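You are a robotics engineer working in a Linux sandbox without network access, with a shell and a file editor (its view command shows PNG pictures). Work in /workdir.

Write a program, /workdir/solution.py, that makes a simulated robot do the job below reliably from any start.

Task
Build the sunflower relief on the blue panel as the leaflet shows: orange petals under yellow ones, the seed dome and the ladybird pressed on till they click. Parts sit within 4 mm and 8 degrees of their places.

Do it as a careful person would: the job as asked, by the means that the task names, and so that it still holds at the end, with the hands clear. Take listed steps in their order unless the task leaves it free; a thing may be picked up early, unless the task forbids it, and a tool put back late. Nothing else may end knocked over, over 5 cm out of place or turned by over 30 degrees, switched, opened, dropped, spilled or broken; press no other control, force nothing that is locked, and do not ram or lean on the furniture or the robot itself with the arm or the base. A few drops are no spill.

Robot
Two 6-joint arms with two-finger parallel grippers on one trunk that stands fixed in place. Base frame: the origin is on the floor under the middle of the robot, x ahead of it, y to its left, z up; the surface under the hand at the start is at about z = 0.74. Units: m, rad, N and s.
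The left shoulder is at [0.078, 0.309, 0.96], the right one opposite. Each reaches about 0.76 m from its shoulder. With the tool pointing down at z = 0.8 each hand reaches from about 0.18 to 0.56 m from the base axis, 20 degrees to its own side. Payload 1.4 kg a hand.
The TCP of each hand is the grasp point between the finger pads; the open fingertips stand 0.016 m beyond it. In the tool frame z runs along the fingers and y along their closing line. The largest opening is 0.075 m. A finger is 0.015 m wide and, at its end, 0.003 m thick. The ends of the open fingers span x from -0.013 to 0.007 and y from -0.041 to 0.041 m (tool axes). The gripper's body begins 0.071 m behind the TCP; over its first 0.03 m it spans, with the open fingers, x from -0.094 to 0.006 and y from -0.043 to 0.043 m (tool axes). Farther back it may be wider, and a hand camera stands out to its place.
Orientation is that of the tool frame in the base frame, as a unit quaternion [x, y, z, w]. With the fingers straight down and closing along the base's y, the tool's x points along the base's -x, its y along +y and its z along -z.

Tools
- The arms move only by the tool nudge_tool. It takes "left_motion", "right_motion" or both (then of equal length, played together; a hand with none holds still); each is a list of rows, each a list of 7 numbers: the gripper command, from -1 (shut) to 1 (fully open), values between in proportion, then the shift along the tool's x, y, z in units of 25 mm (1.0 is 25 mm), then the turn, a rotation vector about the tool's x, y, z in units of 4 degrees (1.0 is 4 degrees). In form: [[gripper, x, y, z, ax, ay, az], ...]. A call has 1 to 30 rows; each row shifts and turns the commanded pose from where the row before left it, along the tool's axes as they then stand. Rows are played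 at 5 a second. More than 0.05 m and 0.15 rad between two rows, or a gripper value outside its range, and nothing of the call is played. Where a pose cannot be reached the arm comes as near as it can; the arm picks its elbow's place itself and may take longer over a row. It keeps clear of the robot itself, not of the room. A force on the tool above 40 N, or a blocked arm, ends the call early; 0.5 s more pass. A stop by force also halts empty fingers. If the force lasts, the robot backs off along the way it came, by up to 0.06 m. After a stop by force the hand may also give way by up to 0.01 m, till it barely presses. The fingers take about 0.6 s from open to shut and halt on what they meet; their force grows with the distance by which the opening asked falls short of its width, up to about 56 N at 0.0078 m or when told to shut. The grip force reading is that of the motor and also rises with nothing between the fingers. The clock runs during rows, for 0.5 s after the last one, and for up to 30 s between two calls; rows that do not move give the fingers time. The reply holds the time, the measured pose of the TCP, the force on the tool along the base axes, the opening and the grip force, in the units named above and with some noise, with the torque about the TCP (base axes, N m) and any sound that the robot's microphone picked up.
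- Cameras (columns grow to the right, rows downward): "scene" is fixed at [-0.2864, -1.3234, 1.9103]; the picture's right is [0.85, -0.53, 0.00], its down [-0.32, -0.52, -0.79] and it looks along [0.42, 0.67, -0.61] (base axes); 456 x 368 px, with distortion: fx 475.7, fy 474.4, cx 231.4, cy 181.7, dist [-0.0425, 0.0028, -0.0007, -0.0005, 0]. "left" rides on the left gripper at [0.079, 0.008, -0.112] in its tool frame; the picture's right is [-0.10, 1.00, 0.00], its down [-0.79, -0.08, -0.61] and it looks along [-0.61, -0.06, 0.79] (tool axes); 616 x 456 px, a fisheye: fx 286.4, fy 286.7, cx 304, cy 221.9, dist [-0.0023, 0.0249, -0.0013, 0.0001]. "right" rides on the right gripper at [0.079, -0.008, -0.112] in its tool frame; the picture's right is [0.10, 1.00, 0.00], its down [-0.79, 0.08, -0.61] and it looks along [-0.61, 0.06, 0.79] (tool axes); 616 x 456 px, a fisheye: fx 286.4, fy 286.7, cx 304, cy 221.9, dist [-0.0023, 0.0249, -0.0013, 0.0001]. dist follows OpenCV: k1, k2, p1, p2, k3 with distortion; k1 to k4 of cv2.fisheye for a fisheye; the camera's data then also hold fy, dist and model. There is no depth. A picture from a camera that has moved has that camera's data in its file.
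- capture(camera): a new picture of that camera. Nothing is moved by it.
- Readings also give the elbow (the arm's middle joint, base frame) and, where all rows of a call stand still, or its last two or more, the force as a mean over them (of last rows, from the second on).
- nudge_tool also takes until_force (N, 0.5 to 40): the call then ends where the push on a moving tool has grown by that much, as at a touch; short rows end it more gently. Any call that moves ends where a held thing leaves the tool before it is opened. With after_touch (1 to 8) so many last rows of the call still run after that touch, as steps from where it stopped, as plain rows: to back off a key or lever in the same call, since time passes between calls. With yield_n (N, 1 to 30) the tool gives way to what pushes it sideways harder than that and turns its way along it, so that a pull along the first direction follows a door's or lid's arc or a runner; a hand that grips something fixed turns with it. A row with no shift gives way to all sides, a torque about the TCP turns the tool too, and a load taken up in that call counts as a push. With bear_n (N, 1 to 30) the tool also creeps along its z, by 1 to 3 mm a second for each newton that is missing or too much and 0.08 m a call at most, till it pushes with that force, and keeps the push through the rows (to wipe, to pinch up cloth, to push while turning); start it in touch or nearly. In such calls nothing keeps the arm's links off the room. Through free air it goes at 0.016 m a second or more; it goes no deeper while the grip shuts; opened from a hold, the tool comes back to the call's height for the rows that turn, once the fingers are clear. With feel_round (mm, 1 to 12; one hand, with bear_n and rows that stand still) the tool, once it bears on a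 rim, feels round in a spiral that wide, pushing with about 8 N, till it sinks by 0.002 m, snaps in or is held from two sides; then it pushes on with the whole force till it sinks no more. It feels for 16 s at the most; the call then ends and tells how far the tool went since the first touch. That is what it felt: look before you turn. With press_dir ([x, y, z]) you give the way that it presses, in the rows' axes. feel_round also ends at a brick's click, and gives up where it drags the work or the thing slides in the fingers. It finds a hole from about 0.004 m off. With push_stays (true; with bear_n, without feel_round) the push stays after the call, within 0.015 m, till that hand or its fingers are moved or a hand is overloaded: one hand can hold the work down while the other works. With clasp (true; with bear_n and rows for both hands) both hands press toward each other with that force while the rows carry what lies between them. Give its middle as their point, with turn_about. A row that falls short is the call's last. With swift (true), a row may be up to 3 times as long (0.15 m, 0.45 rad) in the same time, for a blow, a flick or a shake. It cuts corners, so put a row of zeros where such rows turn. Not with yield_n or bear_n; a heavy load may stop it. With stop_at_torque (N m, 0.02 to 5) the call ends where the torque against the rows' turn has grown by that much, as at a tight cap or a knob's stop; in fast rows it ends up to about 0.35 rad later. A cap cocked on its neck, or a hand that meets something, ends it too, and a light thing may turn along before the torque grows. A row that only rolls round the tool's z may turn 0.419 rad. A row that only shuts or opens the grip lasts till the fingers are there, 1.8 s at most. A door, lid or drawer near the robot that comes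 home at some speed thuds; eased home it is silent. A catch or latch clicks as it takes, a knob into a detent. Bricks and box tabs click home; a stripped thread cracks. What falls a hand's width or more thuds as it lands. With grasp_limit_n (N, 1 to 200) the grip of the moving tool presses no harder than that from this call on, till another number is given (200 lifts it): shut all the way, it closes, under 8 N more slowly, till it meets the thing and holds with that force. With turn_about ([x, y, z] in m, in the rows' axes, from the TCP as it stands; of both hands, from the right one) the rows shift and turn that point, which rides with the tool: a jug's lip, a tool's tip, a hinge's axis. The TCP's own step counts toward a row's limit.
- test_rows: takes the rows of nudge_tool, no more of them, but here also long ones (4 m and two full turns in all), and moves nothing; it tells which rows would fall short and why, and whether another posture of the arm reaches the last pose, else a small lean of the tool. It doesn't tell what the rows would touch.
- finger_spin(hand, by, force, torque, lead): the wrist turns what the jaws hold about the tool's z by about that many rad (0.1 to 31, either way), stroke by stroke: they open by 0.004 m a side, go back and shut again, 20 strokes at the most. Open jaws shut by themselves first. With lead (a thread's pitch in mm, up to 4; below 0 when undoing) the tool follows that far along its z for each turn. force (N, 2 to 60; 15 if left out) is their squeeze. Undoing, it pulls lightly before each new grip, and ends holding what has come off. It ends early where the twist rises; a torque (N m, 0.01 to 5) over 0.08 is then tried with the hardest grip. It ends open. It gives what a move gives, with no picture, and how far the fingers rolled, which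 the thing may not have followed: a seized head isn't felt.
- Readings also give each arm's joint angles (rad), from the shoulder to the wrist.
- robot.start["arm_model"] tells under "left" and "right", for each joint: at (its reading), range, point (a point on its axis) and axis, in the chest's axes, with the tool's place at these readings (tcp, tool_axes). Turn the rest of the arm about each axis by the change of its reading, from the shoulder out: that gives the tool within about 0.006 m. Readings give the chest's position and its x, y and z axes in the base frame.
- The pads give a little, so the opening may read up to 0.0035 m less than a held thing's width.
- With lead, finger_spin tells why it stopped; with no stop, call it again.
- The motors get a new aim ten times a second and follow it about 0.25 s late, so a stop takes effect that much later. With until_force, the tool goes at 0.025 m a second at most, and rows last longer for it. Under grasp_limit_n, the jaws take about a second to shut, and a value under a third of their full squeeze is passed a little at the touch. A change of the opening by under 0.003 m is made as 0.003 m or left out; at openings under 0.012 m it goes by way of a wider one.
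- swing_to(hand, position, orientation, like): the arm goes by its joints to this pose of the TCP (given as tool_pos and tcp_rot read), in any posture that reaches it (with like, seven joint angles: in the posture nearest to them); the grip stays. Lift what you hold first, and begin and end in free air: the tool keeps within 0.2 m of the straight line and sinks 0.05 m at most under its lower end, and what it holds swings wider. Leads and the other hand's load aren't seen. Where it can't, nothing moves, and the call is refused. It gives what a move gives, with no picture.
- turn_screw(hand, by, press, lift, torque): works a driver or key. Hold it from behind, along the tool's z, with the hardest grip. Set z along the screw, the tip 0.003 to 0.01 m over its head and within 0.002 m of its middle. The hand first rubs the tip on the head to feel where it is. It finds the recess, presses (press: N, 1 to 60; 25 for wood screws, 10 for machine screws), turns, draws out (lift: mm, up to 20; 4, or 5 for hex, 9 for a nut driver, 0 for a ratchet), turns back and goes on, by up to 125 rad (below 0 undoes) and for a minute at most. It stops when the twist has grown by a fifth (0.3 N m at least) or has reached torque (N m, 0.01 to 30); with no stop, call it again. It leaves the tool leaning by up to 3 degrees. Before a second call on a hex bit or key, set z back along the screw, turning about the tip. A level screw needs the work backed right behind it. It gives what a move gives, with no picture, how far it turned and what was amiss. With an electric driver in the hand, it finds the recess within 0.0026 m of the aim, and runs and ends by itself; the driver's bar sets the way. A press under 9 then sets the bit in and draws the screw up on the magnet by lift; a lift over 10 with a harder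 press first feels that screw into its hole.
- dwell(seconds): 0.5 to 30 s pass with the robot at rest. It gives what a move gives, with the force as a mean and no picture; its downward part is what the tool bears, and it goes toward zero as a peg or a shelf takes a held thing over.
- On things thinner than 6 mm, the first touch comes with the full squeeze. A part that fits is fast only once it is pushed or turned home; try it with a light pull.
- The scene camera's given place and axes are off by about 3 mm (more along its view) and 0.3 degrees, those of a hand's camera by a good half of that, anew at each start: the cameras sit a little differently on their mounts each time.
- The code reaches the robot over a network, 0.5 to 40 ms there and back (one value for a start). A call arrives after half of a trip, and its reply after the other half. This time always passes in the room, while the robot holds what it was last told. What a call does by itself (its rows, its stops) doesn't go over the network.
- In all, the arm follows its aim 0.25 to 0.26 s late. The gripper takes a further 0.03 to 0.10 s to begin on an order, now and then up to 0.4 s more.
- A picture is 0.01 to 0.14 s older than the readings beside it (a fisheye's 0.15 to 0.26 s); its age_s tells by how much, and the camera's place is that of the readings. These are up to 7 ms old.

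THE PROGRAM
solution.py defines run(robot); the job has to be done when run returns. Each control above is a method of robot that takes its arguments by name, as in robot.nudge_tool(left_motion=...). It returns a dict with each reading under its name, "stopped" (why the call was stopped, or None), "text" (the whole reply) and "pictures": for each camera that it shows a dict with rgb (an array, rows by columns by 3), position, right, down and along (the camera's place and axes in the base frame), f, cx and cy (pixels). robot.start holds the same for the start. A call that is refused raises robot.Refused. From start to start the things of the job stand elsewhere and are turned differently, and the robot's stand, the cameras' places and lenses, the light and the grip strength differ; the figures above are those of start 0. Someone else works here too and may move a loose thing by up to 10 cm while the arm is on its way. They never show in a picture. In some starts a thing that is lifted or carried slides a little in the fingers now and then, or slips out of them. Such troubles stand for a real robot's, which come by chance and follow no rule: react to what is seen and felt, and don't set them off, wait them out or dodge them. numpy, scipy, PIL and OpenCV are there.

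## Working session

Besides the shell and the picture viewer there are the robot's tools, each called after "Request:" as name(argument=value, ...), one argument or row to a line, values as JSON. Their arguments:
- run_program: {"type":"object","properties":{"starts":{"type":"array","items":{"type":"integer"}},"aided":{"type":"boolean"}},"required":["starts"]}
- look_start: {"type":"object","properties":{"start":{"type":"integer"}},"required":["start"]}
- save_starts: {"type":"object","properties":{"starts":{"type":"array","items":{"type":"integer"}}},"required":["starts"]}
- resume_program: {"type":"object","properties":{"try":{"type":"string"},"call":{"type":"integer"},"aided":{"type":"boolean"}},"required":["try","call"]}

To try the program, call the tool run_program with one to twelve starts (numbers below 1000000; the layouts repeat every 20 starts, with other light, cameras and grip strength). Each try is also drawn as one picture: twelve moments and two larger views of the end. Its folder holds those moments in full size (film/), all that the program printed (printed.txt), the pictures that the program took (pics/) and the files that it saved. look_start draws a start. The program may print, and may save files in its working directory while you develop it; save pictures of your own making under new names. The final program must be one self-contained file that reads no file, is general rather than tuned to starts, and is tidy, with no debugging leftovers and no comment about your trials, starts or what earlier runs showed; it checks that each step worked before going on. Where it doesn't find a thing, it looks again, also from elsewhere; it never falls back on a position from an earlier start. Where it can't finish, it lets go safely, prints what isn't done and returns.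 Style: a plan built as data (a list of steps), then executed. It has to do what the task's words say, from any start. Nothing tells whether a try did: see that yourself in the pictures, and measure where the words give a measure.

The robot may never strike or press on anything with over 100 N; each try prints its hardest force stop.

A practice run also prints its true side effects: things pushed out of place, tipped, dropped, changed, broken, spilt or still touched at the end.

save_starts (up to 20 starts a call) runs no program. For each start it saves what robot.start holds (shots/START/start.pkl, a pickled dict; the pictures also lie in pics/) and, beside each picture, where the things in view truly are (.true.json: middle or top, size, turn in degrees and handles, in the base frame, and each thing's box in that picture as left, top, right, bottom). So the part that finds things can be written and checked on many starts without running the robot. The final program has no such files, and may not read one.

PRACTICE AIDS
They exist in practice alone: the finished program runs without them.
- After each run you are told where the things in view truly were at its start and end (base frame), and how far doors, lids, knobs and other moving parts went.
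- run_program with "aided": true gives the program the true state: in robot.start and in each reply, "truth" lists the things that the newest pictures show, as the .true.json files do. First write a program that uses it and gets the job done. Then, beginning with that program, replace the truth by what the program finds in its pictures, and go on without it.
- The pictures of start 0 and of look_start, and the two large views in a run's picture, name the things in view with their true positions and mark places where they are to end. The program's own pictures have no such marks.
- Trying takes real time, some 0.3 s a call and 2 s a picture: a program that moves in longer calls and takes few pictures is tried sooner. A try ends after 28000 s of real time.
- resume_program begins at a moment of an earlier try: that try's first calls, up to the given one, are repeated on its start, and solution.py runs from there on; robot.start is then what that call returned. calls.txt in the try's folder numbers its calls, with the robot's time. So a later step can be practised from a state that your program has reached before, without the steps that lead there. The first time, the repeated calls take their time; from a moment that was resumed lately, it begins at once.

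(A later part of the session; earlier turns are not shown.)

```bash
python m8.py 0 1 2 3 4 5 6 7 8 9 > /tmp/o1 2>&1 & python m8.py 10 11 12 13 14 15 16 17 18 19 > /tmp/o2 2>&1; wait; cat /tmp/o1 /tmp/o2
```

```text
1655 [192, 256, 218, 218, 298, 130, 93, 733] 0.14015151515151514
[(-30, array([ 0.5,  0. , 18.4])), (-20, array([ 1.2, -0. , 18.8])), (-10, array([ 0. , -0. , 18.6])), (0, array([-1.5, -0. , 17.8])), (10, array([-2.7,  0. , 18.7])), (20, array([-4.3,  0. , 18.9])), (30, array([-5.5,  0. , 18.7])), (40, array([-7.2,  0. , 17.8]))]
0 10s 0 [-8.  1.] [-8, 0] ['yellow petal*@370,198x0 yaw-0', 'orange petal*@564,-12x0 yaw-1', 'orange petal*@554,213x0 yaw0', 'orange petal*@361,106x0 yaw0', 'leaf*@355,-402x0 yaw-0', 'yellow petal*@361,39x0 yaw0', 'stem*@532,-347x0 yaw-1', 'yellow petal*@491,105x0 yaw0', 'orange petal*@672,240x0 yaw0', 'leaf*@410,-522x0 yaw-1', 'yellow petal*@459,19x0 yaw0', 'orange petal*@665,26x0 yaw-0', 'yellow petal@644,132x0', 'seed dome@542,-487x0', 'orange petal*@752,118x0 yaw-0', 'seed ring*@652,-502x0 yaw-122', 'yellow petal*@456,223x0 yaw0', 'ladybird@690,-379x0', 'yellow petal@652,535x0', 'seed dome@350,313x0', 'seed dome@407,314x0'] MISS []
1 10s 0 [-6. -9.] [-6, 2] ['stem*@332,-341x0 yaw0', 'yellow petal*@498,219x0 yaw0', 'orange petal*@580,-11x0 yaw1', 'yellow petal*@398,94x0 yaw0', 'seed ring@436,-446x0', 'orange petal*@438,39x0 yaw0', 'orange petal*@460,155x0 yaw0', 'orange petal*@329,-32x0 yaw0', 'yellow petal*@478,-22x0 yaw0', 'yellow petal*@607,243x0 yaw1', 'yellow petal*@326,184x0 yaw1', 'orange petal*@297,114x0 yaw0', 'leaf*@300,-438x0 yaw-0', 'yellow petal*@273,45x0 yaw0', 'leaf*@535,-371x0 yaw1', 'orange petal*@659,64x0 yaw0', 'seed dome@243,-515x0', 'ladybird@522,-455x0'] MISS []
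2 10s 0 [-3.  4.] [-6, -2] ['yellow petal*@365,153x0 yaw0', 'orange petal*@337,302x0 yaw0', 'orange petal*@475,171x0 yaw0', 'leaf*@365,-319x0 yaw-0', 'seed ring@482,-309x0', 'yellow petal*@530,285x0 yaw-0', 'yellow petal*@423,69x0 yaw-1', 'orange petal*@322,27x0 yaw-0', 'seed dome@474,-396x0', 'leaf*@309,-406x0 yaw-0', 'yellow petal*@315,87x0 yaw-0', 'yellow petal*@314,217x0 yaw-0', 'stem*@582,-416x0 yaw179', 'orange petal*@534,177x0 yaw-1', 'orange petal*@593,96x0 yaw-0', 'yellow petal*@526,39x0 yaw-0', 'orange petal*@715,159x0 yaw0', 'ladybird@453,-449x0', 'yellow petal@593,601x0'] MISS []
3 9s 0 [ -3. -12.] [-5, 2] ['stem*@334,-245x0 yaw-180', 'seed ring@397,-346x0', 'orange petal*@340,59x0 yaw0', 'yellow petal*@383,136x0 yaw0', 'orange petal*@517,154x0 yaw-0', 'leaf*@512,-279x0 yaw0', 'yellow petal*@574,242x0 yaw0', 'orange petal*@617,331x0 yaw0', 'leaf*@278,-362x0 yaw-1', 'orange petal*@290,204x0 yaw0', 'yellow petal*@404,226x0 yaw1', 'yellow petal*@487,63x0 yaw-0', 'orange petal*@326,278x0 yaw-0', 'yellow petal*@281,137x0 yaw-0', 'orange petal*@418,306x0 yaw-0', 'seed dome@643,-355x0', 'ladybird@468,-407x0'] MISS [('yellow petal', array([272., 357.]))]
4 12s 0 [11. 11.] [-4, 2] ['stem*@491,-416x0 yaw-0', 'yellow petal*@483,-63x0 yaw0', 'yellow petal*@579,-113x0 yaw0', 'yellow petal*@365,144x0 yaw-0', 'orange petal*@376,30x0 yaw-0', 'orange petal*@364,-114x0 yaw1', 'orange petal*@480,119x0 yaw0', 'orange petal*@589,130x0 yaw1', 'orange petal*@618,-45x0 yaw0', 'orange petal*@743,-32x0 yaw0', 'leaf*@445,-584x0 yaw1', 'yellow petal*@625,37x0 yaw1', 'leaf*@395,-502x0 yaw-0', 'seed dome@512,-503x0', 'seed ring@613,-486x0', 'yellow petal*@480,-113x0 yaw1', 'yellow petal*@748,152x0 yaw0', 'yellow petal@579,502x0', 'yellow petal@650,452x0', 'yellow petal@673,428x0'] MISS []
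5 9s 0 [-1.  5.] [-5, 0] ['stem*@266,-380x0 yaw-180', 'yellow petal*@350,-51x0 yaw0', 'orange petal*@454,1x0 yaw0', 'yellow petal*@353,50x0 yaw0', 'orange petal*@403,112x0 yaw0', 'orange petal*@553,201x0 yaw0', 'yellow petal*@566,71x0 yaw0', 'yellow petal*@424,184x0 yaw0', 'orange petal*@254,50x0 yaw1', 'orange petal*@247,-36x0 yaw0', 'yellow petal*@232,122x0 yaw0', 'leaf*@277,-462x0 yaw-0', 'orange petal*@242,207x0 yaw-0', 'yellow petal*@440,-82x0 yaw0', 'seed ring@619,-489x0', 'seed dome@414,-528x0', 'leaf*@306,-532x0 yaw0', 'ladybird@512,-459x0'] MISS []
6 9s 0 [-13.  -8.] [-9, 1] ['stem*@230,-333x0 yaw-0', 'orange petal*@365,32x0 yaw0', 'seed ring@421,-386x0', 'orange petal*@543,112x0 yaw-0', 'yellow petal*@488,-8x0 yaw1', 'yellow petal*@360,109x0 yaw0', 'yellow petal*@414,200x0 yaw0', 'yellow petal*@366,-23x0 yaw-0', 'orange petal*@328,208x0 yaw0', 'orange petal*@466,112x0 yaw1', 'seed dome@334,-418x0', 'orange petal*@225,-14x0 yaw1', 'orange petal*@236,135x0 yaw-0', 'leaf*@200,-412x0 yaw0', 'yellow petal*@250,53x0 yaw1', 'ladybird@494,-507x0', 'yellow petal*@233,257x0 yaw1', 'leaf*@573,-431x0 yaw1', 'orange petal@783,-205x0'] MISS []
7 9s 0 [-13.  -2.] [-8, 1] ['stem*@281,-294x0 yaw-0', 'seed dome@455,-286x0', 'yellow petal*@405,27x0 yaw-0', 'yellow petal*@491,180x0 yaw0', 'orange petal*@512,277x0 yaw-0', 'seed ring@544,-282x0', 'yellow petal*@310,84x0 yaw-1', 'orange petal*@418,101x0 yaw0', 'yellow petal*@521,98x0 yaw1', 'orange petal*@250,33x0 yaw0', 'leaf*@250,-379x0 yaw-0', 'orange petal*@363,331x0 yaw0', 'yellow petal*@618,249x0 yaw-0', 'orange petal*@658,137x0 yaw1', 'orange petal*@261,172x0 yaw-0', 'yellow petal*@247,277x0 yaw-0', 'leaf*@558,-401x0 yaw-0', 'ladybird@375,-435x0'] MISS []
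8 8s 0 [  4. -10.] [-4, 1] ['seed ring@389,-315x0', 'yellow petal*@358,17x0 yaw0', 'yellow petal*@325,130x0 yaw1', 'seed dome@467,-282x0', 'stem*@262,-322x0 yaw180', 'leaf*@492,-388x0 yaw0', 'yellow petal*@536,13x0 yaw-0', 'orange petal*@606,92x0 yaw0', 'orange petal*@477,100x0 yaw0', 'yellow petal*@517,190x0 yaw1', 'leaf*@325,-460x0 yaw-0', 'yellow petal*@441,276x0 yaw1', 'orange petal*@230,28x0 yaw0', 'orange petal*@643,169x0 yaw-0', 'orange petal*@273,273x0 yaw1', 'orange petal*@245,203x0 yaw-1', 'ladybird@415,-412x0', 'yellow petal*@226,132x0 yaw-1'] MISS []
9 9s 0 [ 6. 10.] [-4, -2] ['stem*@295,-274x0 yaw-0', 'leaf*@325,-336x0 yaw-0', 'orange petal*@373,226x0 yaw0', 'yellow petal*@409,79x0 yaw1', 'leaf*@457,-415x0 yaw-0', 'yellow petal*@515,40x0 yaw0', 'seed ring@526,-301x0', 'yellow petal*@478,164x0 yaw1', 'orange petal*@682,181x0 yaw0', 'yellow petal*@534,236x0 yaw-1', 'orange petal*@537,96x0 yaw0', 'orange petal*@270,30x0 yaw1', 'orange petal*@273,178x0 yaw-0', 'yellow petal*@269,94x0 yaw-0', 'yellow petal*@268,283x0 yaw0', 'orange petal*@410,300x0 yaw-1', 'seed dome@584,-386x0', 'ladybird@264,-395x0'] MISS []
10 11s 0 [ 2. 11.] [-3, 2] ['yellow petal*@521,219x0 yaw-0', 'yellow petal*@368,104x0 yaw-0', 'orange petal*@242,89x0 yaw-0', 'stem*@299,-566x0 yaw-180', 'orange petal*@320,-39x0 yaw0', 'seed ring@475,-403x0', 'yellow petal*@474,41x0 yaw1', 'orange petal*@624,94x0 yaw-1', 'yellow petal*@362,26x0 yaw0', 'orange petal*@493,128x0 yaw0', 'orange petal*@314,251x0 yaw0', 'leaf*@221,-540x0 yaw1', 'yellow petal*@423,-60x0 yaw-1', 'yellow petal*@218,-6x0 yaw-0', 'seed dome@455,-501x0', 'leaf*@248,-415x0 yaw-0', 'ladybird@344,-406x0'] MISS [('orange petal', array([214., 153.]))]
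11 11s 0 [-14. -10.] [-7, 1] ['stem*@422,-287x0 yaw-1', 'leaf*@399,-373x0 yaw0', 'orange petal*@325,168x0 yaw1', 'yellow petal*@409,288x0 yaw-0', 'orange petal*@444,212x0 yaw-1', 'orange petal*@584,153x0 yaw0', 'seed ring@589,-305x0', 'yellow petal*@296,101x0 yaw0', 'orange petal*@307,34x0 yaw0', 'yellow petal*@439,37x0 yaw-0', 'seed dome@509,-351x0', 'leaf*@459,-455x0 yaw0', 'orange petal*@435,101x0 yaw1', 'yellow petal*@442,152x0 yaw0', 'orange petal*@590,80x0 yaw1', 'yellow petal*@553,16x0 yaw-0', 'yellow petal*@663,235x0 yaw-1', 'yellow petal@605,581x0'] MISS []
12 10s 0 [-0.  5.] [-6, 1] ['stem*@354,-364x0 yaw180', 'orange petal*@509,62x0 yaw1', 'orange petal*@397,-5x0 yaw-0', 'orange petal*@365,166x0 yaw0', 'yellow petal*@380,71x0 yaw0', 'yellow petal*@386,-72x0 yaw-0', 'yellow petal*@533,-64x0 yaw1', 'orange petal*@279,-56x0 yaw0', 'yellow petal*@549,160x0 yaw1', 'yellow petal*@261,26x0 yaw0', 'seed ring@535,-415x0', 'orange petal*@512,3x0 yaw1', 'leaf*@373,-546x0 yaw0', 'yellow petal*@282,182x0 yaw0', 'orange petal*@271,97x0 yaw0', 'seed dome@322,-429x0', 'leaf*@259,-491x0 yaw0', 'ladybird@471,-564x0', 'yellow petal@697,-329x0'] MISS []
13 10s 0 [-3. -2.] [-6, 3] ['stem*@278,-401x0 yaw0', 'yellow petal*@567,214x0 yaw-0', 'orange petal*@463,30x0 yaw-0', 'yellow petal*@466,-68x0 yaw0', 'yellow petal*@358,-64x0 yaw0', 'orange petal*@349,171x0 yaw-0', 'orange petal*@378,-11x0 yaw0', 'yellow petal*@485,115x0 yaw1', 'orange petal*@268,45x0 yaw-0', 'leaf*@408,-494x0 yaw-0', 'orange petal*@582,50x0 yaw0', 'seed ring@511,-509x0', 'orange petal*@212,107x0 yaw0', 'yellow petal*@224,-45x0 yaw-0', 'leaf*@204,-495x0 yaw-0', 'seed dome@282,-483x0', 'ladybird@402,-377x0', 'yellow petal*@220,191x0 yaw0'] MISS []
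14 11s 0 [-10.   8.] [-6, -4] ['stem*@298,-420x0 yaw180', 'orange petal*@305,-105x0 yaw-1', 'yellow petal*@498,-97x0 yaw1', 'orange petal*@373,-43x0 yaw0', 'orange petal*@484,-33x0 yaw-1', 'orange petal*@382,39x0 yaw-0', 'yellow petal*@576,-81x0 yaw1', 'orange petal*@383,142x0 yaw-0', 'yellow petal*@478,55x0 yaw0', 'orange petal*@263,140x0 yaw0', 'yellow petal*@270,-49x0 yaw-0', 'yellow petal*@245,29x0 yaw-1', 'seed ring@501,-461x0', 'leaf*@391,-503x0 yaw0', 'yellow petal*@658,160x0 yaw0', 'seed dome@483,-576x0', 'leaf*@262,-568x0 yaw1', 'ladybird@599,-510x0', 'yellow petal@528,469x0', 'seed dome@302,219x0'] MISS []
15 10s 0 [-9.  4.] [-6, -6] ['stem*@216,-305x0 yaw180', 'leaf*@280,-332x0 yaw0', 'leaf*@417,-239x0 yaw-0', 'orange petal*@506,222x0 yaw0', 'orange petal*@402,163x0 yaw-0', 'seed ring@398,-365x0', 'yellow petal*@391,85x0 yaw-0', 'yellow petal*@305,135x0 yaw-0', 'orange petal*@245,77x0 yaw0', 'yellow petal*@379,215x0 yaw0', 'yellow petal*@514,92x0 yaw-0', 'orange petal*@435,302x0 yaw-0', 'seed dome@524,-288x0', 'yellow petal*@619,260x0 yaw1', 'orange petal*@267,233x0 yaw-0', 'orange petal*@566,160x0 yaw1', 'yellow petal*@274,320x0 yaw-1', 'ladybird@351,-268x0', 'yellow petal@688,-331x0', 'orange petal@706,-202x0', 'seed dome@301,415x0'] MISS []
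16 10s 0 [-16.  -7.] [-9, 2] ['stem*@385,-408x0 yaw-180', 'orange petal*@404,128x0 yaw-1', 'yellow petal*@317,181x0 yaw-1', 'yellow petal*@564,22x0 yaw-1', 'yellow petal*@363,-96x0 yaw-0', 'orange petal*@494,-90x0 yaw-0', 'orange petal*@403,-0x0 yaw-1', 'orange petal*@218,53x0 yaw-1', 'orange petal*@259,-73x0 yaw-0', 'yellow petal*@281,-21x0 yaw1', 'seed ring@541,-340x0', 'leaf*@166,-488x0 yaw-1', 'leaf*@257,-583x0 yaw1', 'seed dome@233,-407x0', 'orange petal*@306,113x0 yaw0', 'yellow petal*@207,181x0 yaw-0', 'ladybird@421,-553x0', 'yellow petal*@670,10x0 yaw-0'] MISS []
17 10s 0 [-5. -1.] [-5, 0] ['orange petal*@432,241x0 yaw1', 'yellow petal*@494,-24x0 yaw-0', 'orange petal*@495,27x0 yaw1', 'orange petal*@390,-10x0 yaw0', 'yellow petal*@380,43x0 yaw0', 'yellow petal*@343,162x0 yaw0', 'leaf*@475,-466x0 yaw-0', 'orange petal*@589,108x0 yaw0', 'seed ring@518,-371x0', 'yellow petal*@634,-9x0 yaw1', 'orange petal*@609,47x0 yaw-0', 'yellow petal*@583,193x0 yaw0', 'leaf*@345,-481x0 yaw-0', 'yellow petal*@470,135x0 yaw1', 'orange petal*@725,123x0 yaw-1', 'stem*@615,-375x0 yaw0', 'ladybird@440,-388x0', 'seed dome@668,-408x0'] MISS []
18 9s 0 [-10.  -0.] [-8, 1] ['stem*@304,-349x0 yaw180', 'yellow petal*@410,242x0 yaw0', 'seed ring@450,-346x0', 'yellow petal*@392,152x0 yaw-1', 'orange petal*@404,44x0 yaw0', 'orange petal*@310,244x0 yaw-0', 'yellow petal*@406,-20x0 yaw0', 'leaf*@333,-424x0 yaw-0', 'orange petal*@508,141x0 yaw-0', 'orange petal*@259,-32x0 yaw0', 'orange petal*@507,32x0 yaw-0', 'orange petal*@264,118x0 yaw-0', 'seed dome@467,-478x0', 'yellow petal*@506,-22x0 yaw-1', 'yellow petal*@263,31x0 yaw1', 'leaf*@239,-468x0 yaw-1', 'ladybird@523,-486x0', 'yellow petal*@296,185x0 yaw-1'] MISS []
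19 7s 0 [-7.  2.] [-5, 0] ['yellow petal*@339,8x0 yaw1', 'orange petal*@513,-75x0 yaw0', 'orange petal*@332,159x0 yaw1', 'stem*@263,-392x0 yaw-179', 'orange petal*@339,-71x0 yaw0', 'yellow petal*@356,83x0 yaw0', 'seed ring@426,-475x0', 'orange petal*@496,54x0 yaw0', 'yellow petal*@458,158x0 yaw1', 'yellow petal*@600,158x0 yaw-1', 'yellow petal*@440,-52x0 yaw0', 'orange petal*@223,-80x0 yaw0', 'orange petal*@223,76x0 yaw-0', 'leaf*@295,-527x0 yaw1', 'yellow petal*@207,19x0 yaw0', 'leaf*@203,-515x0 yaw-1', 'seed dome@546,-396x0', 'ladybird@520,-484x0'] MISS []
real	0m0.847s
user	0m0.654s
sys	0m0.157s
```

```bash
cd /workdir && ls && wc -l src/* && cat src/a_geom.py src/b_models.py
```

```text
build.py
dev
exp
kin.py
mont.py
pics
runs
shots
solution.py
src
src_old
start0
tab.py
up.py
v
   86 src/a_geom.py
  256 src/b_models.py
  257 src/c_vision.py
  142 src/d_arm.py
  252 src/e_world.py
  993 total
"""Builds the sunflower relief with two arms, guided by the hand cameras.

Lengths are in mm, poses are 4x4 matrices in the base frame. Every thing has a model made of convex
solids; its pose is found by laying the model's outline on the edges in a picture.
"""
from collections import Counter, namedtuple
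from functools import lru_cache
from itertools import product

import cv2
import numpy as np
from scipy.spatial import ConvexHull
from scipy.spatial.transform import Rotation

DEG = np.pi / 180


# ---------------------------------------------------------------- geometry

def frame(rot=np.eye(3), pos=(0, 0, 0)):
    pose = np.eye(4)
    pose[:3, :3], pose[:3, 3] = rot, pos
    return pose


def turn(vector):
    return cv2.Rodrigues(np.array(vector, float))[0]


def inv(pose):
    return frame(pose[:3, :3].T, -pose[:3, :3].T @ pose[:3, 3])


def apply(pose, points):
    return np.asarray(points) @ pose[:3, :3].T + pose[:3, 3]


def flat(x=0.0, y=0.0, z=0.0, yaw=0.0):
    """A level pose; yaw in degrees."""
    return frame(turn([0, 0, yaw * DEG]), [x, y, z])


def twist(six):
    return frame(turn(six[3:]), six[:3])


def untwist(pose):
    return np.r_[pose[:3, 3], Rotation.from_matrix(pose[:3, :3]).as_rotvec()]


def adjoint(pose):
    """Carries a twist from the pose's own frame into the frame that it is given in."""
    rot = pose[:3, :3]
    return np.block([[rot, np.cross(pose[:3, 3], rot.T).T], [np.zeros((3, 3)), rot]])


def yaw_of(pose):
    return np.arctan2(pose[1, 0] - pose[0, 1], pose[0, 0] + pose[1, 1]) / DEG


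def tilt_of(pose):
    return np.arccos(np.clip(pose[2, 2], -1, 1)) / DEG


def raised(pose, height):
    return flat(z=height) @ pose


def levelled(pose, height):
    return flat(pose[0, 3], pose[1, 3], height, yaw_of(pose))


def apart(a, b):
    """Distance between two poses as seen from above."""
    return np.linalg.norm(a[:2, 3] - b[:2, 3])


def unit(vector):
    return vector / (np.linalg.norm(vector, axis=-1, keepdims=True) + 1e-12)


def spread(x, y, z, about_x, about_y, about_z):
    """Standard deviations of a pose along and about its own axes, from mm and degrees."""
    return np.array([x, y, z, about_x * DEG, about_y * DEG, about_z * DEG])


# ---------------------------------------------------------------- models

COLOURS = np.array([(70, 66, 60), (130, 180, 215), (185, 145, 80), (225, 115, 30), (235, 190, 25),
                    (72, 140, 30), (135, 82, 28), (48, 26, 18), (200, 25, 20), (20, 21, 23)], float)
GREY, BLUE, WOOD, ORANGE, YELLOW, GREEN, TAN, BROWN, RED, BLACK = range(10)


class Solid:
    """A convex body of one colour. One that isn't traced only hides what lies behind it."""

    def __init__(self, points, colour, traced=True):
        hull = ConvexHull(points)
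        self.points, self.colour, self.traced = hull.points[hull.vertices], colour, traced
        self.planes = np.unique(hull.equations.round(4), axis=0)

    def hit(self, eye, rays):
        """The distance at which each ray enters."""
        slope = rays @ self.planes[:, :3].T + 1e-12
        distance = -(self.planes[:, :3] @ eye + self.planes[:, 3]) / slope
        enter, leave = np.where(slope < 0, distance, 0).max(1), np.where(slope > 0, distance, np.inf).min(1)
        return np.where(enter < leave, enter, np.inf)

    def rim(self, eye):
        """The corners that make up the silhouette, in order."""
        to = unit(self.points - eye)
        axis = unit(to.max(0) + to.min(0))
        first = unit(np.cross(axis, [0.3, 0.9, 0.1]))
        picture = 1e3 * to @ np.c_[first, np.cross(axis, first)] / np.maximum(to @ axis, 1e-3)[:, None]
        return self.points[cv2.convexHull(picture.astype(np.float32), returnPoints=False)[:, 0]]


class Model:
    def __init__(self, solids, lines=()):
        self.solids, self.lines = solids, lines
        self.centres = np.array([(solid.points.min(0) + solid.points.max(0)) / 2 for solid in solids])
        self.radii = np.array([np.linalg.norm(np.ptp(solid.points, axis=0)) / 2 for solid in solids])

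    def outline(self, eye, step):
        """Points on the silhouettes and printed lines, a step (rad) apart, their directions and which are printed."""
        loops = [(solid.rim(eye), False) for solid in self.solids if solid.traced]
        points, ways, printed = [], [], []
        for loop, is_printed in loops + [(line, True) for line in self.lines]:
            sides = np.roll(loop, -1, 0) - loop
            angles = np.linalg.norm(unit(loop + sides - eye) - unit(loop - eye), axis=1) + 1e-9
            ends = np.cumsum(angles)
            marks = np.arange(step / 2, ends[-1], step * (2 if is_printed or ends[-1] > 2 else 1))
            i = np.searchsorted(ends, marks)
            points.append(loop[i] + (1 - (ends[i] - marks) / angles[i])[:, None] * sides[i])
            ways.append(unit(sides[i]))
            printed.append(np.full(len(i), is_printed))
        return np.vstack(points), np.vstack(ways), np.concatenate(printed)


def level(xy, z):
    return np.c_[xy, np.full(len(xy), z)]


def stack(*layers):
    return np.vstack([level(xy, z) for xy, z in layers])


def rect(length, width):
    return np.array([[1, 1], [-1, 1], [-1, -1], [1, -1]]) * [length / 2, width / 2]


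def circle(diameter, corners=20):
    angles = np.arange(corners) * 2 * np.pi / corners
    return np.c_[np.cos(angles), np.sin(angles)] * diameter / 2


def mirrored(half):
    half = np.array(half, float)
    return np.vstack([half * [1, -1], half[half[:, 1] > 0][::-1]])


def lathe(*layers):
    return stack(*[(circle(diameter), z) for diameter, z in layers])


def tab(height):
    return stack((rect(10, 3), 0), (rect(10, 3), height - 1), (rect(9.4, 1.6), height))


def pin(diameter, height, chamfer):
    return lathe((diameter, 0), (diameter, height - 1.85), (diameter - 2 * chamfer, height))


# The panel's frame: the middle of its face, x toward the flower.
TABLE_Z, PANEL_Z = 740.0, 752.0
FLOWER = flat(50.2, 0)
PETAL_TAB = flat(23, 0)
LEAF_TABS = (flat(-124.04, 25.72, 0, 80.06), flat(-111.45, -25.37, 0, -75.83))
STEM_PINS = (flat(-132.5, 2.17), flat(-33.36, -2.1))
LADYBIRD_PIN = flat(-47.9, -75.06)
PRINTED_PETAL = ((13.04, 4.18), (39.6, 13.36), (52, 15.4), (64, 14.55), (76.07, 10.56), (86.64, 5.28), (93.83, 0))
PRINTED_LEAF = ((-11.94, 5.13), (-5.87, 13.26), (5.08, 19.68), (19.07, 21.13), (32.9, 17.7), (47.2, 10.53), (62, 0))


def panel_model():
    face = rect(310, 220)
    rib = stack((rect(34, 5.9), 0), (rect(34, 5.9), 9.1)) + [45, 0, 0]
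    wood = [apply(FLOWER, pin(10.1, 34.5, 1.2)), apply(LADYBIRD_PIN, pin(6.1, 6.85, 0.55))]
    wood += [apply(at, tab(8)) for at in LEAF_TABS] + [apply(at, pin(4.1, 7.2, 0.5)) for at in STEM_PINS]
    lines = [apply(at, level(mirrored(PRINTED_LEAF), 0)) for at in LEAF_TABS]
    for angle in range(0, 360, 60):
        upper, lower = FLOWER @ flat(yaw=angle), FLOWER @ flat(yaw=angle + 30)
        wood += [apply(upper, rib), apply(upper @ PETAL_TAB, tab(17)), apply(lower @ PETAL_TAB, tab(8))]
        lines.append(apply(lower, level(mirrored(PRINTED_PETAL), 0)))
    t = np.linspace(0, 1, 17)
    middle = np.c_[-149.28 + 132.39 * t, 2.93 * np.sin(2 * np.pi * t)]
    lines.append(level(np.vstack([middle - [0, 6.37], middle[::-1] + [0, 6.37]]), 0))
    slab = [Solid(stack((face, 0), (face, -0.05)), BLUE),
            Solid(stack((face, -0.05), (face, TABLE_Z - PANEL_Z)), WOOD, traced=False)]
    return Model(slab + [Solid(points, WOOD) for points in wood], lines)


def plate(half, bevel):
    """A flat part from half of its outline, with its upper and lower edges broken."""
    rim = mirrored(half)
    before, after = (unit(d)[:, ::-1] * [-1, 1] for d in (rim - np.roll(rim, 1, 0), np.roll(rim, -1, 0) - rim))
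    inner = rim + bevel * (before + after) / (1 + (before * after).sum(1))[:, None]
    return stack((inner, 0), (rim, 1), (rim, 7.6), (inner, 8.35))


def stem_pieces():
    t = np.linspace(0, 1, 13)
    middle = np.c_[131.8 * (t - 0.5), 2.93 * np.sin(2 * np.pi * t)]
    quad = lambda a, b, side: np.array([a - [0, side], b - [0, side], b + [0, side], a + [0, side]])
    return [stack((quad(a, b, 6.45), 0), (quad(a, b, 6.45), 7.1), (quad(a, b, 5.7), 8.45))
            for a, b in zip(middle, middle[1:])]


def finger_pieces(width):
    """Both fingers in the tool's frame, at this opening."""
    tip, knee, heel, root = (level([(6.5, inner), (back, inner), (back, outer), (6.5, outer)], z)
                             for z, back, inner, outer in ((16, -6, 0, 2.76), (-10.5, -30.5, 0.6, 7.47),
                                                           (-48.4, -57.4, 3.7, 23.2), (-70, -75, 3.7, 23.4)))
    return [(np.vstack(layers) + [0, width / 2, 0]) * [1, side, 1]
            for side in (1, -1) for layers in ((tip, knee), (knee, heel, root))]


@lru_cache(None)
def hand_model(width):
    body = stack((rect(102, 134) - [43, 0], -67), (rect(102, 134) - [43, 0], -170))
    return Model([Solid(points, BLACK) for points in finger_pieces(width)] + [Solid(body, BLACK, traced=False)])


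def surface(corners, spacing):
    """Points about so far apart all over the convex body with these corners."""
    hull, found = ConvexHull(corners), []
    for triangle in hull.points[hull.simplices]:
        n = int(2 * np.ptp(triangle, axis=0).max() / spacing) + 1
        i, j = np.nonzero(np.tri(n + 1)[::-1])
        found.append(np.c_[i, j, n - i - j] @ triangle / n)
    points = np.vstack([hull.points, *found])
    return points[np.unique((points / spacing).round(), axis=0, return_index=True)[1]]


BALL = lathe((0.8, -0.92), (1.7, -0.5), (2, 0), (1.7, 0.5), (0.8, 0.92))
HAND_BULK = np.vstack([surface(stack((rect(120, 110) - [44, 0], -64), (rect(120, 110) - [44, 0], -125)), 12),
                       surface(lathe((90, -125), (90, -240)) - [44, 0, 0], 18), surface(34 * BALL + [86, 0, -121], 10)])


@lru_cache(None)
def hand_points(opening):
    """The hand's surface with a margin, in the tool's frame."""
    fingers = [surface(piece + [0, 0, TIP_EXTRA], spacing) for piece, spacing in zip(finger_pieces(opening + 3), (3, 8) * 2)]
    return np.vstack([*fingers, HAND_BULK])


def fingertip_at(rot, point, band):
    """The tool's pose in which the fingers' lowest band (so many mm high) is centred over the point and down to it."""
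    face = surface(finger_pieces(0)[0] + [0, 0, TIP_EXTRA], 1.0)
    face = np.vstack([face, face * [1, -1, 1]]) @ rot.T
    lowest = face[:, 2].min()
    return frame(rot, point - np.r_[face[face[:, 2] < lowest + band, :2].mean(0), lowest])


class Kind:
    """A kind of thing.

    model: it lies on its base at z = 0. hues, saturation, values: its range of colour.
    symmetry: the turn (degrees) that leaves it the same, 0 if it is round.
    sockets: where it takes a tab or a pin. grip: the place along x, the width and the turn at which it is held.
    """

    def __init__(self, name, model, hues, saturation, symmetry, grip=(0, 0, 0), sockets=((0, 0),), values=(0.6, 99)):
        self.name, self.model, self.hues, self.saturation, self.values = name, model, hues, saturation, values
        self.symmetry, self.sockets, self.width = symmetry, level(sockets, 0), grip[1]
        self.slot = sockets[0][0] if len(sockets) == 1 else 0
        corners = np.vstack([solid.points for solid in model.solids])
        self.radius, self.height = np.linalg.norm(corners[:, :2], axis=1).max(), corners[:, 2].max()
        self.points = np.vstack([surface(solid.points, max(5, self.radius / 10)) for solid in model.solids])
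        self.turns = [flat(yaw=yaw) for yaw in range(0, 360, symmetry or 30)]
        self.grips = [flat(grip[0], yaw=grip[2] + way) @ TILTED[tilt]
                      for way in ((0, 180) if symmetry == 360 else (0,)) for tilt in TILTED]

    def like(self, pose, other):
        """The pose, turned by the kind's symmetry to lie most like the other."""
        yaw = yaw_of(inv(pose) @ other)
        return pose @ flat(yaw=self.symmetry * round(yaw / self.symmetry) if self.symmetry else yaw)

    def footprint(self, yaw, size, grid):
        """The thing from above, on a square of so many cells from its middle to its edge."""
        mask = np.zeros((2 * size + 1, 2 * size + 1), np.uint8)
        for solid in self.model.solids:
            paint(mask, apply(flat(yaw=yaw), solid.points)[:, :2] / grid + size, 1)
        return mask


def paint(image, cells, value):
    cv2.fillConvexPoly(image, cv2.convexHull((cells * 16).round().astype(np.int32)), float(value), shift=4)


def coloured(colour, *pieces):
    return Model([Solid(points, colour) for points in pieces])


def ladybird_pattern():
    """Points on the ladybird's shell, the ways they face, and which of them are black."""
    scales, heights = np.array(LADYBIRD_LAYERS + ((0, 15.3),)).T
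    rings = np.arange(0.6, 4.9, 0.2)
    layers = zip(np.interp(rings, range(len(scales)), scales), np.interp(rings, range(len(scales)), heights))
    points = stack(*[(circle(scale, 72), z) for scale, z in layers]) * LADYBIRD_SIZE + LADYBIRD_MIDDLE
    spots = np.array([(-6.3, 5.4, 12.2), (5.2, 5.7, 12.3), (-1.3, 10, 9)])
    on_spot = np.linalg.norm(np.c_[points[:, 0], abs(points[:, 1]), points[:, 2]][:, None] - spots, axis=2).min(1) < 1.6
    return points, unit(points - [0, 0, 4]), on_spot | (abs(points[:, 1]) < 0.35) | (points[:, 0] > 10.5)


DOWN = np.diag([-1.0, 1.0, -1.0])
TIP_EXTRA = 1.8  # the fingers touch this much beyond their visible ends
TILTED = {tilt: fingertip_at(turn([0, -tilt * DEG, 0]) @ DOWN, np.zeros(3), 5) for tilt in (-30, -20, -10, 0, 10, 20, 30, 40)}

PETAL_SHAPE = plate(((-40, 4.24), (-27, 8.74), (-14, 13.18), (-7, 14.69), (0, 15.41), (7, 15), (14, 13.55),
                     (21, 11.12), (28, 8.01), (35, 4.11), (40.06, 0)), 0.75)
LEAF_SHAPE = plate(((-36.5, 4.56), (-34, 8.68), (-30, 13.21), (-25, 16.95), (-19, 19.54), (-12, 20.7), (-5, 20.85),
                    (2, 19.53), (10, 16.81), (20, 11.78), (29, 5.94), (36.67, 0)), 1.0)
RING_SHAPE = stack((circle(57.7, 32), 0), (circle(58, 32), 7.1), (circle(56.1, 32), 8.4))
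DOME_SHAPE = lathe((33.9, 0), (34.4, 8.4), (31, 12), (24.1, 14.4), (12, 16.5))
LADYBIRD_LAYERS = ((0.95, 0), (1, 6.9), (0.9, 10.55), (0.7, 12.7), (0.35, 14.9))
LADYBIRD_SIZE, LADYBIRD_MIDDLE = (24.5, 21.5, 1), (-0.45, 0, 0)
LADYBIRD_HEAD = lathe((0.9, 0), (1, 3.2), (0.9, 6.4), (0.65, 8.6), (0.3, 9.8)) * [8.9, 12.5, 1] + [9.8, 0, 0]
LADYBIRD_MODEL = Model([Solid(lathe(*LADYBIRD_LAYERS) * LADYBIRD_SIZE + LADYBIRD_MIDDLE, RED), Solid(LADYBIRD_HEAD, BLACK)])
LADYBIRD_PATTERN = ladybird_pattern()

PANEL = Kind('panel', panel_model(), (180, 240), 0.15, 360)
STEM = Kind('stem', coloured(GREEN, *stem_pieces()), (65, 125), 0.2, 180, (0, 12.8, -7.9), ((-49.6, 2.1), (49.6, -2.1)))
LEAF = Kind('leaf', coloured(GREEN, LEAF_SHAPE), (60, 125), 0.25, 360, (-8, 41.7, 0), ((-24.56, 0),))
ORANGE_PETAL = Kind('orange petal', coloured(ORANGE, PETAL_SHAPE), (8, 36), 0.4, 360, (2.5, 30.8, 0), ((-30, 0),))
YELLOW_PETAL = Kind('yellow petal', coloured(YELLOW, PETAL_SHAPE), (38, 64), 0.4, 360, (1.5, 30.8, 0), ((-30, 0),))
RING = Kind('seed ring', coloured(TAN, RING_SHAPE), (12, 52), 0.4, 0, (0, 58, 0))
DOME = Kind('seed dome', coloured(BROWN, DOME_SHAPE), (-25, 40), 0.27, 0, (0, 34.3, 0), values=(0, 1.4))
LADYBIRD = Kind('ladybird', LADYBIRD_MODEL, (-20, 14), 0.5, 360, (-0.5, 21.4, 0))
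SLAB = Model(PANEL.model.solids[:2])
PARTS = (STEM, LEAF, ORANGE_PETAL, YELLOW_PETAL, RING, DOME, LADYBIRD)
```

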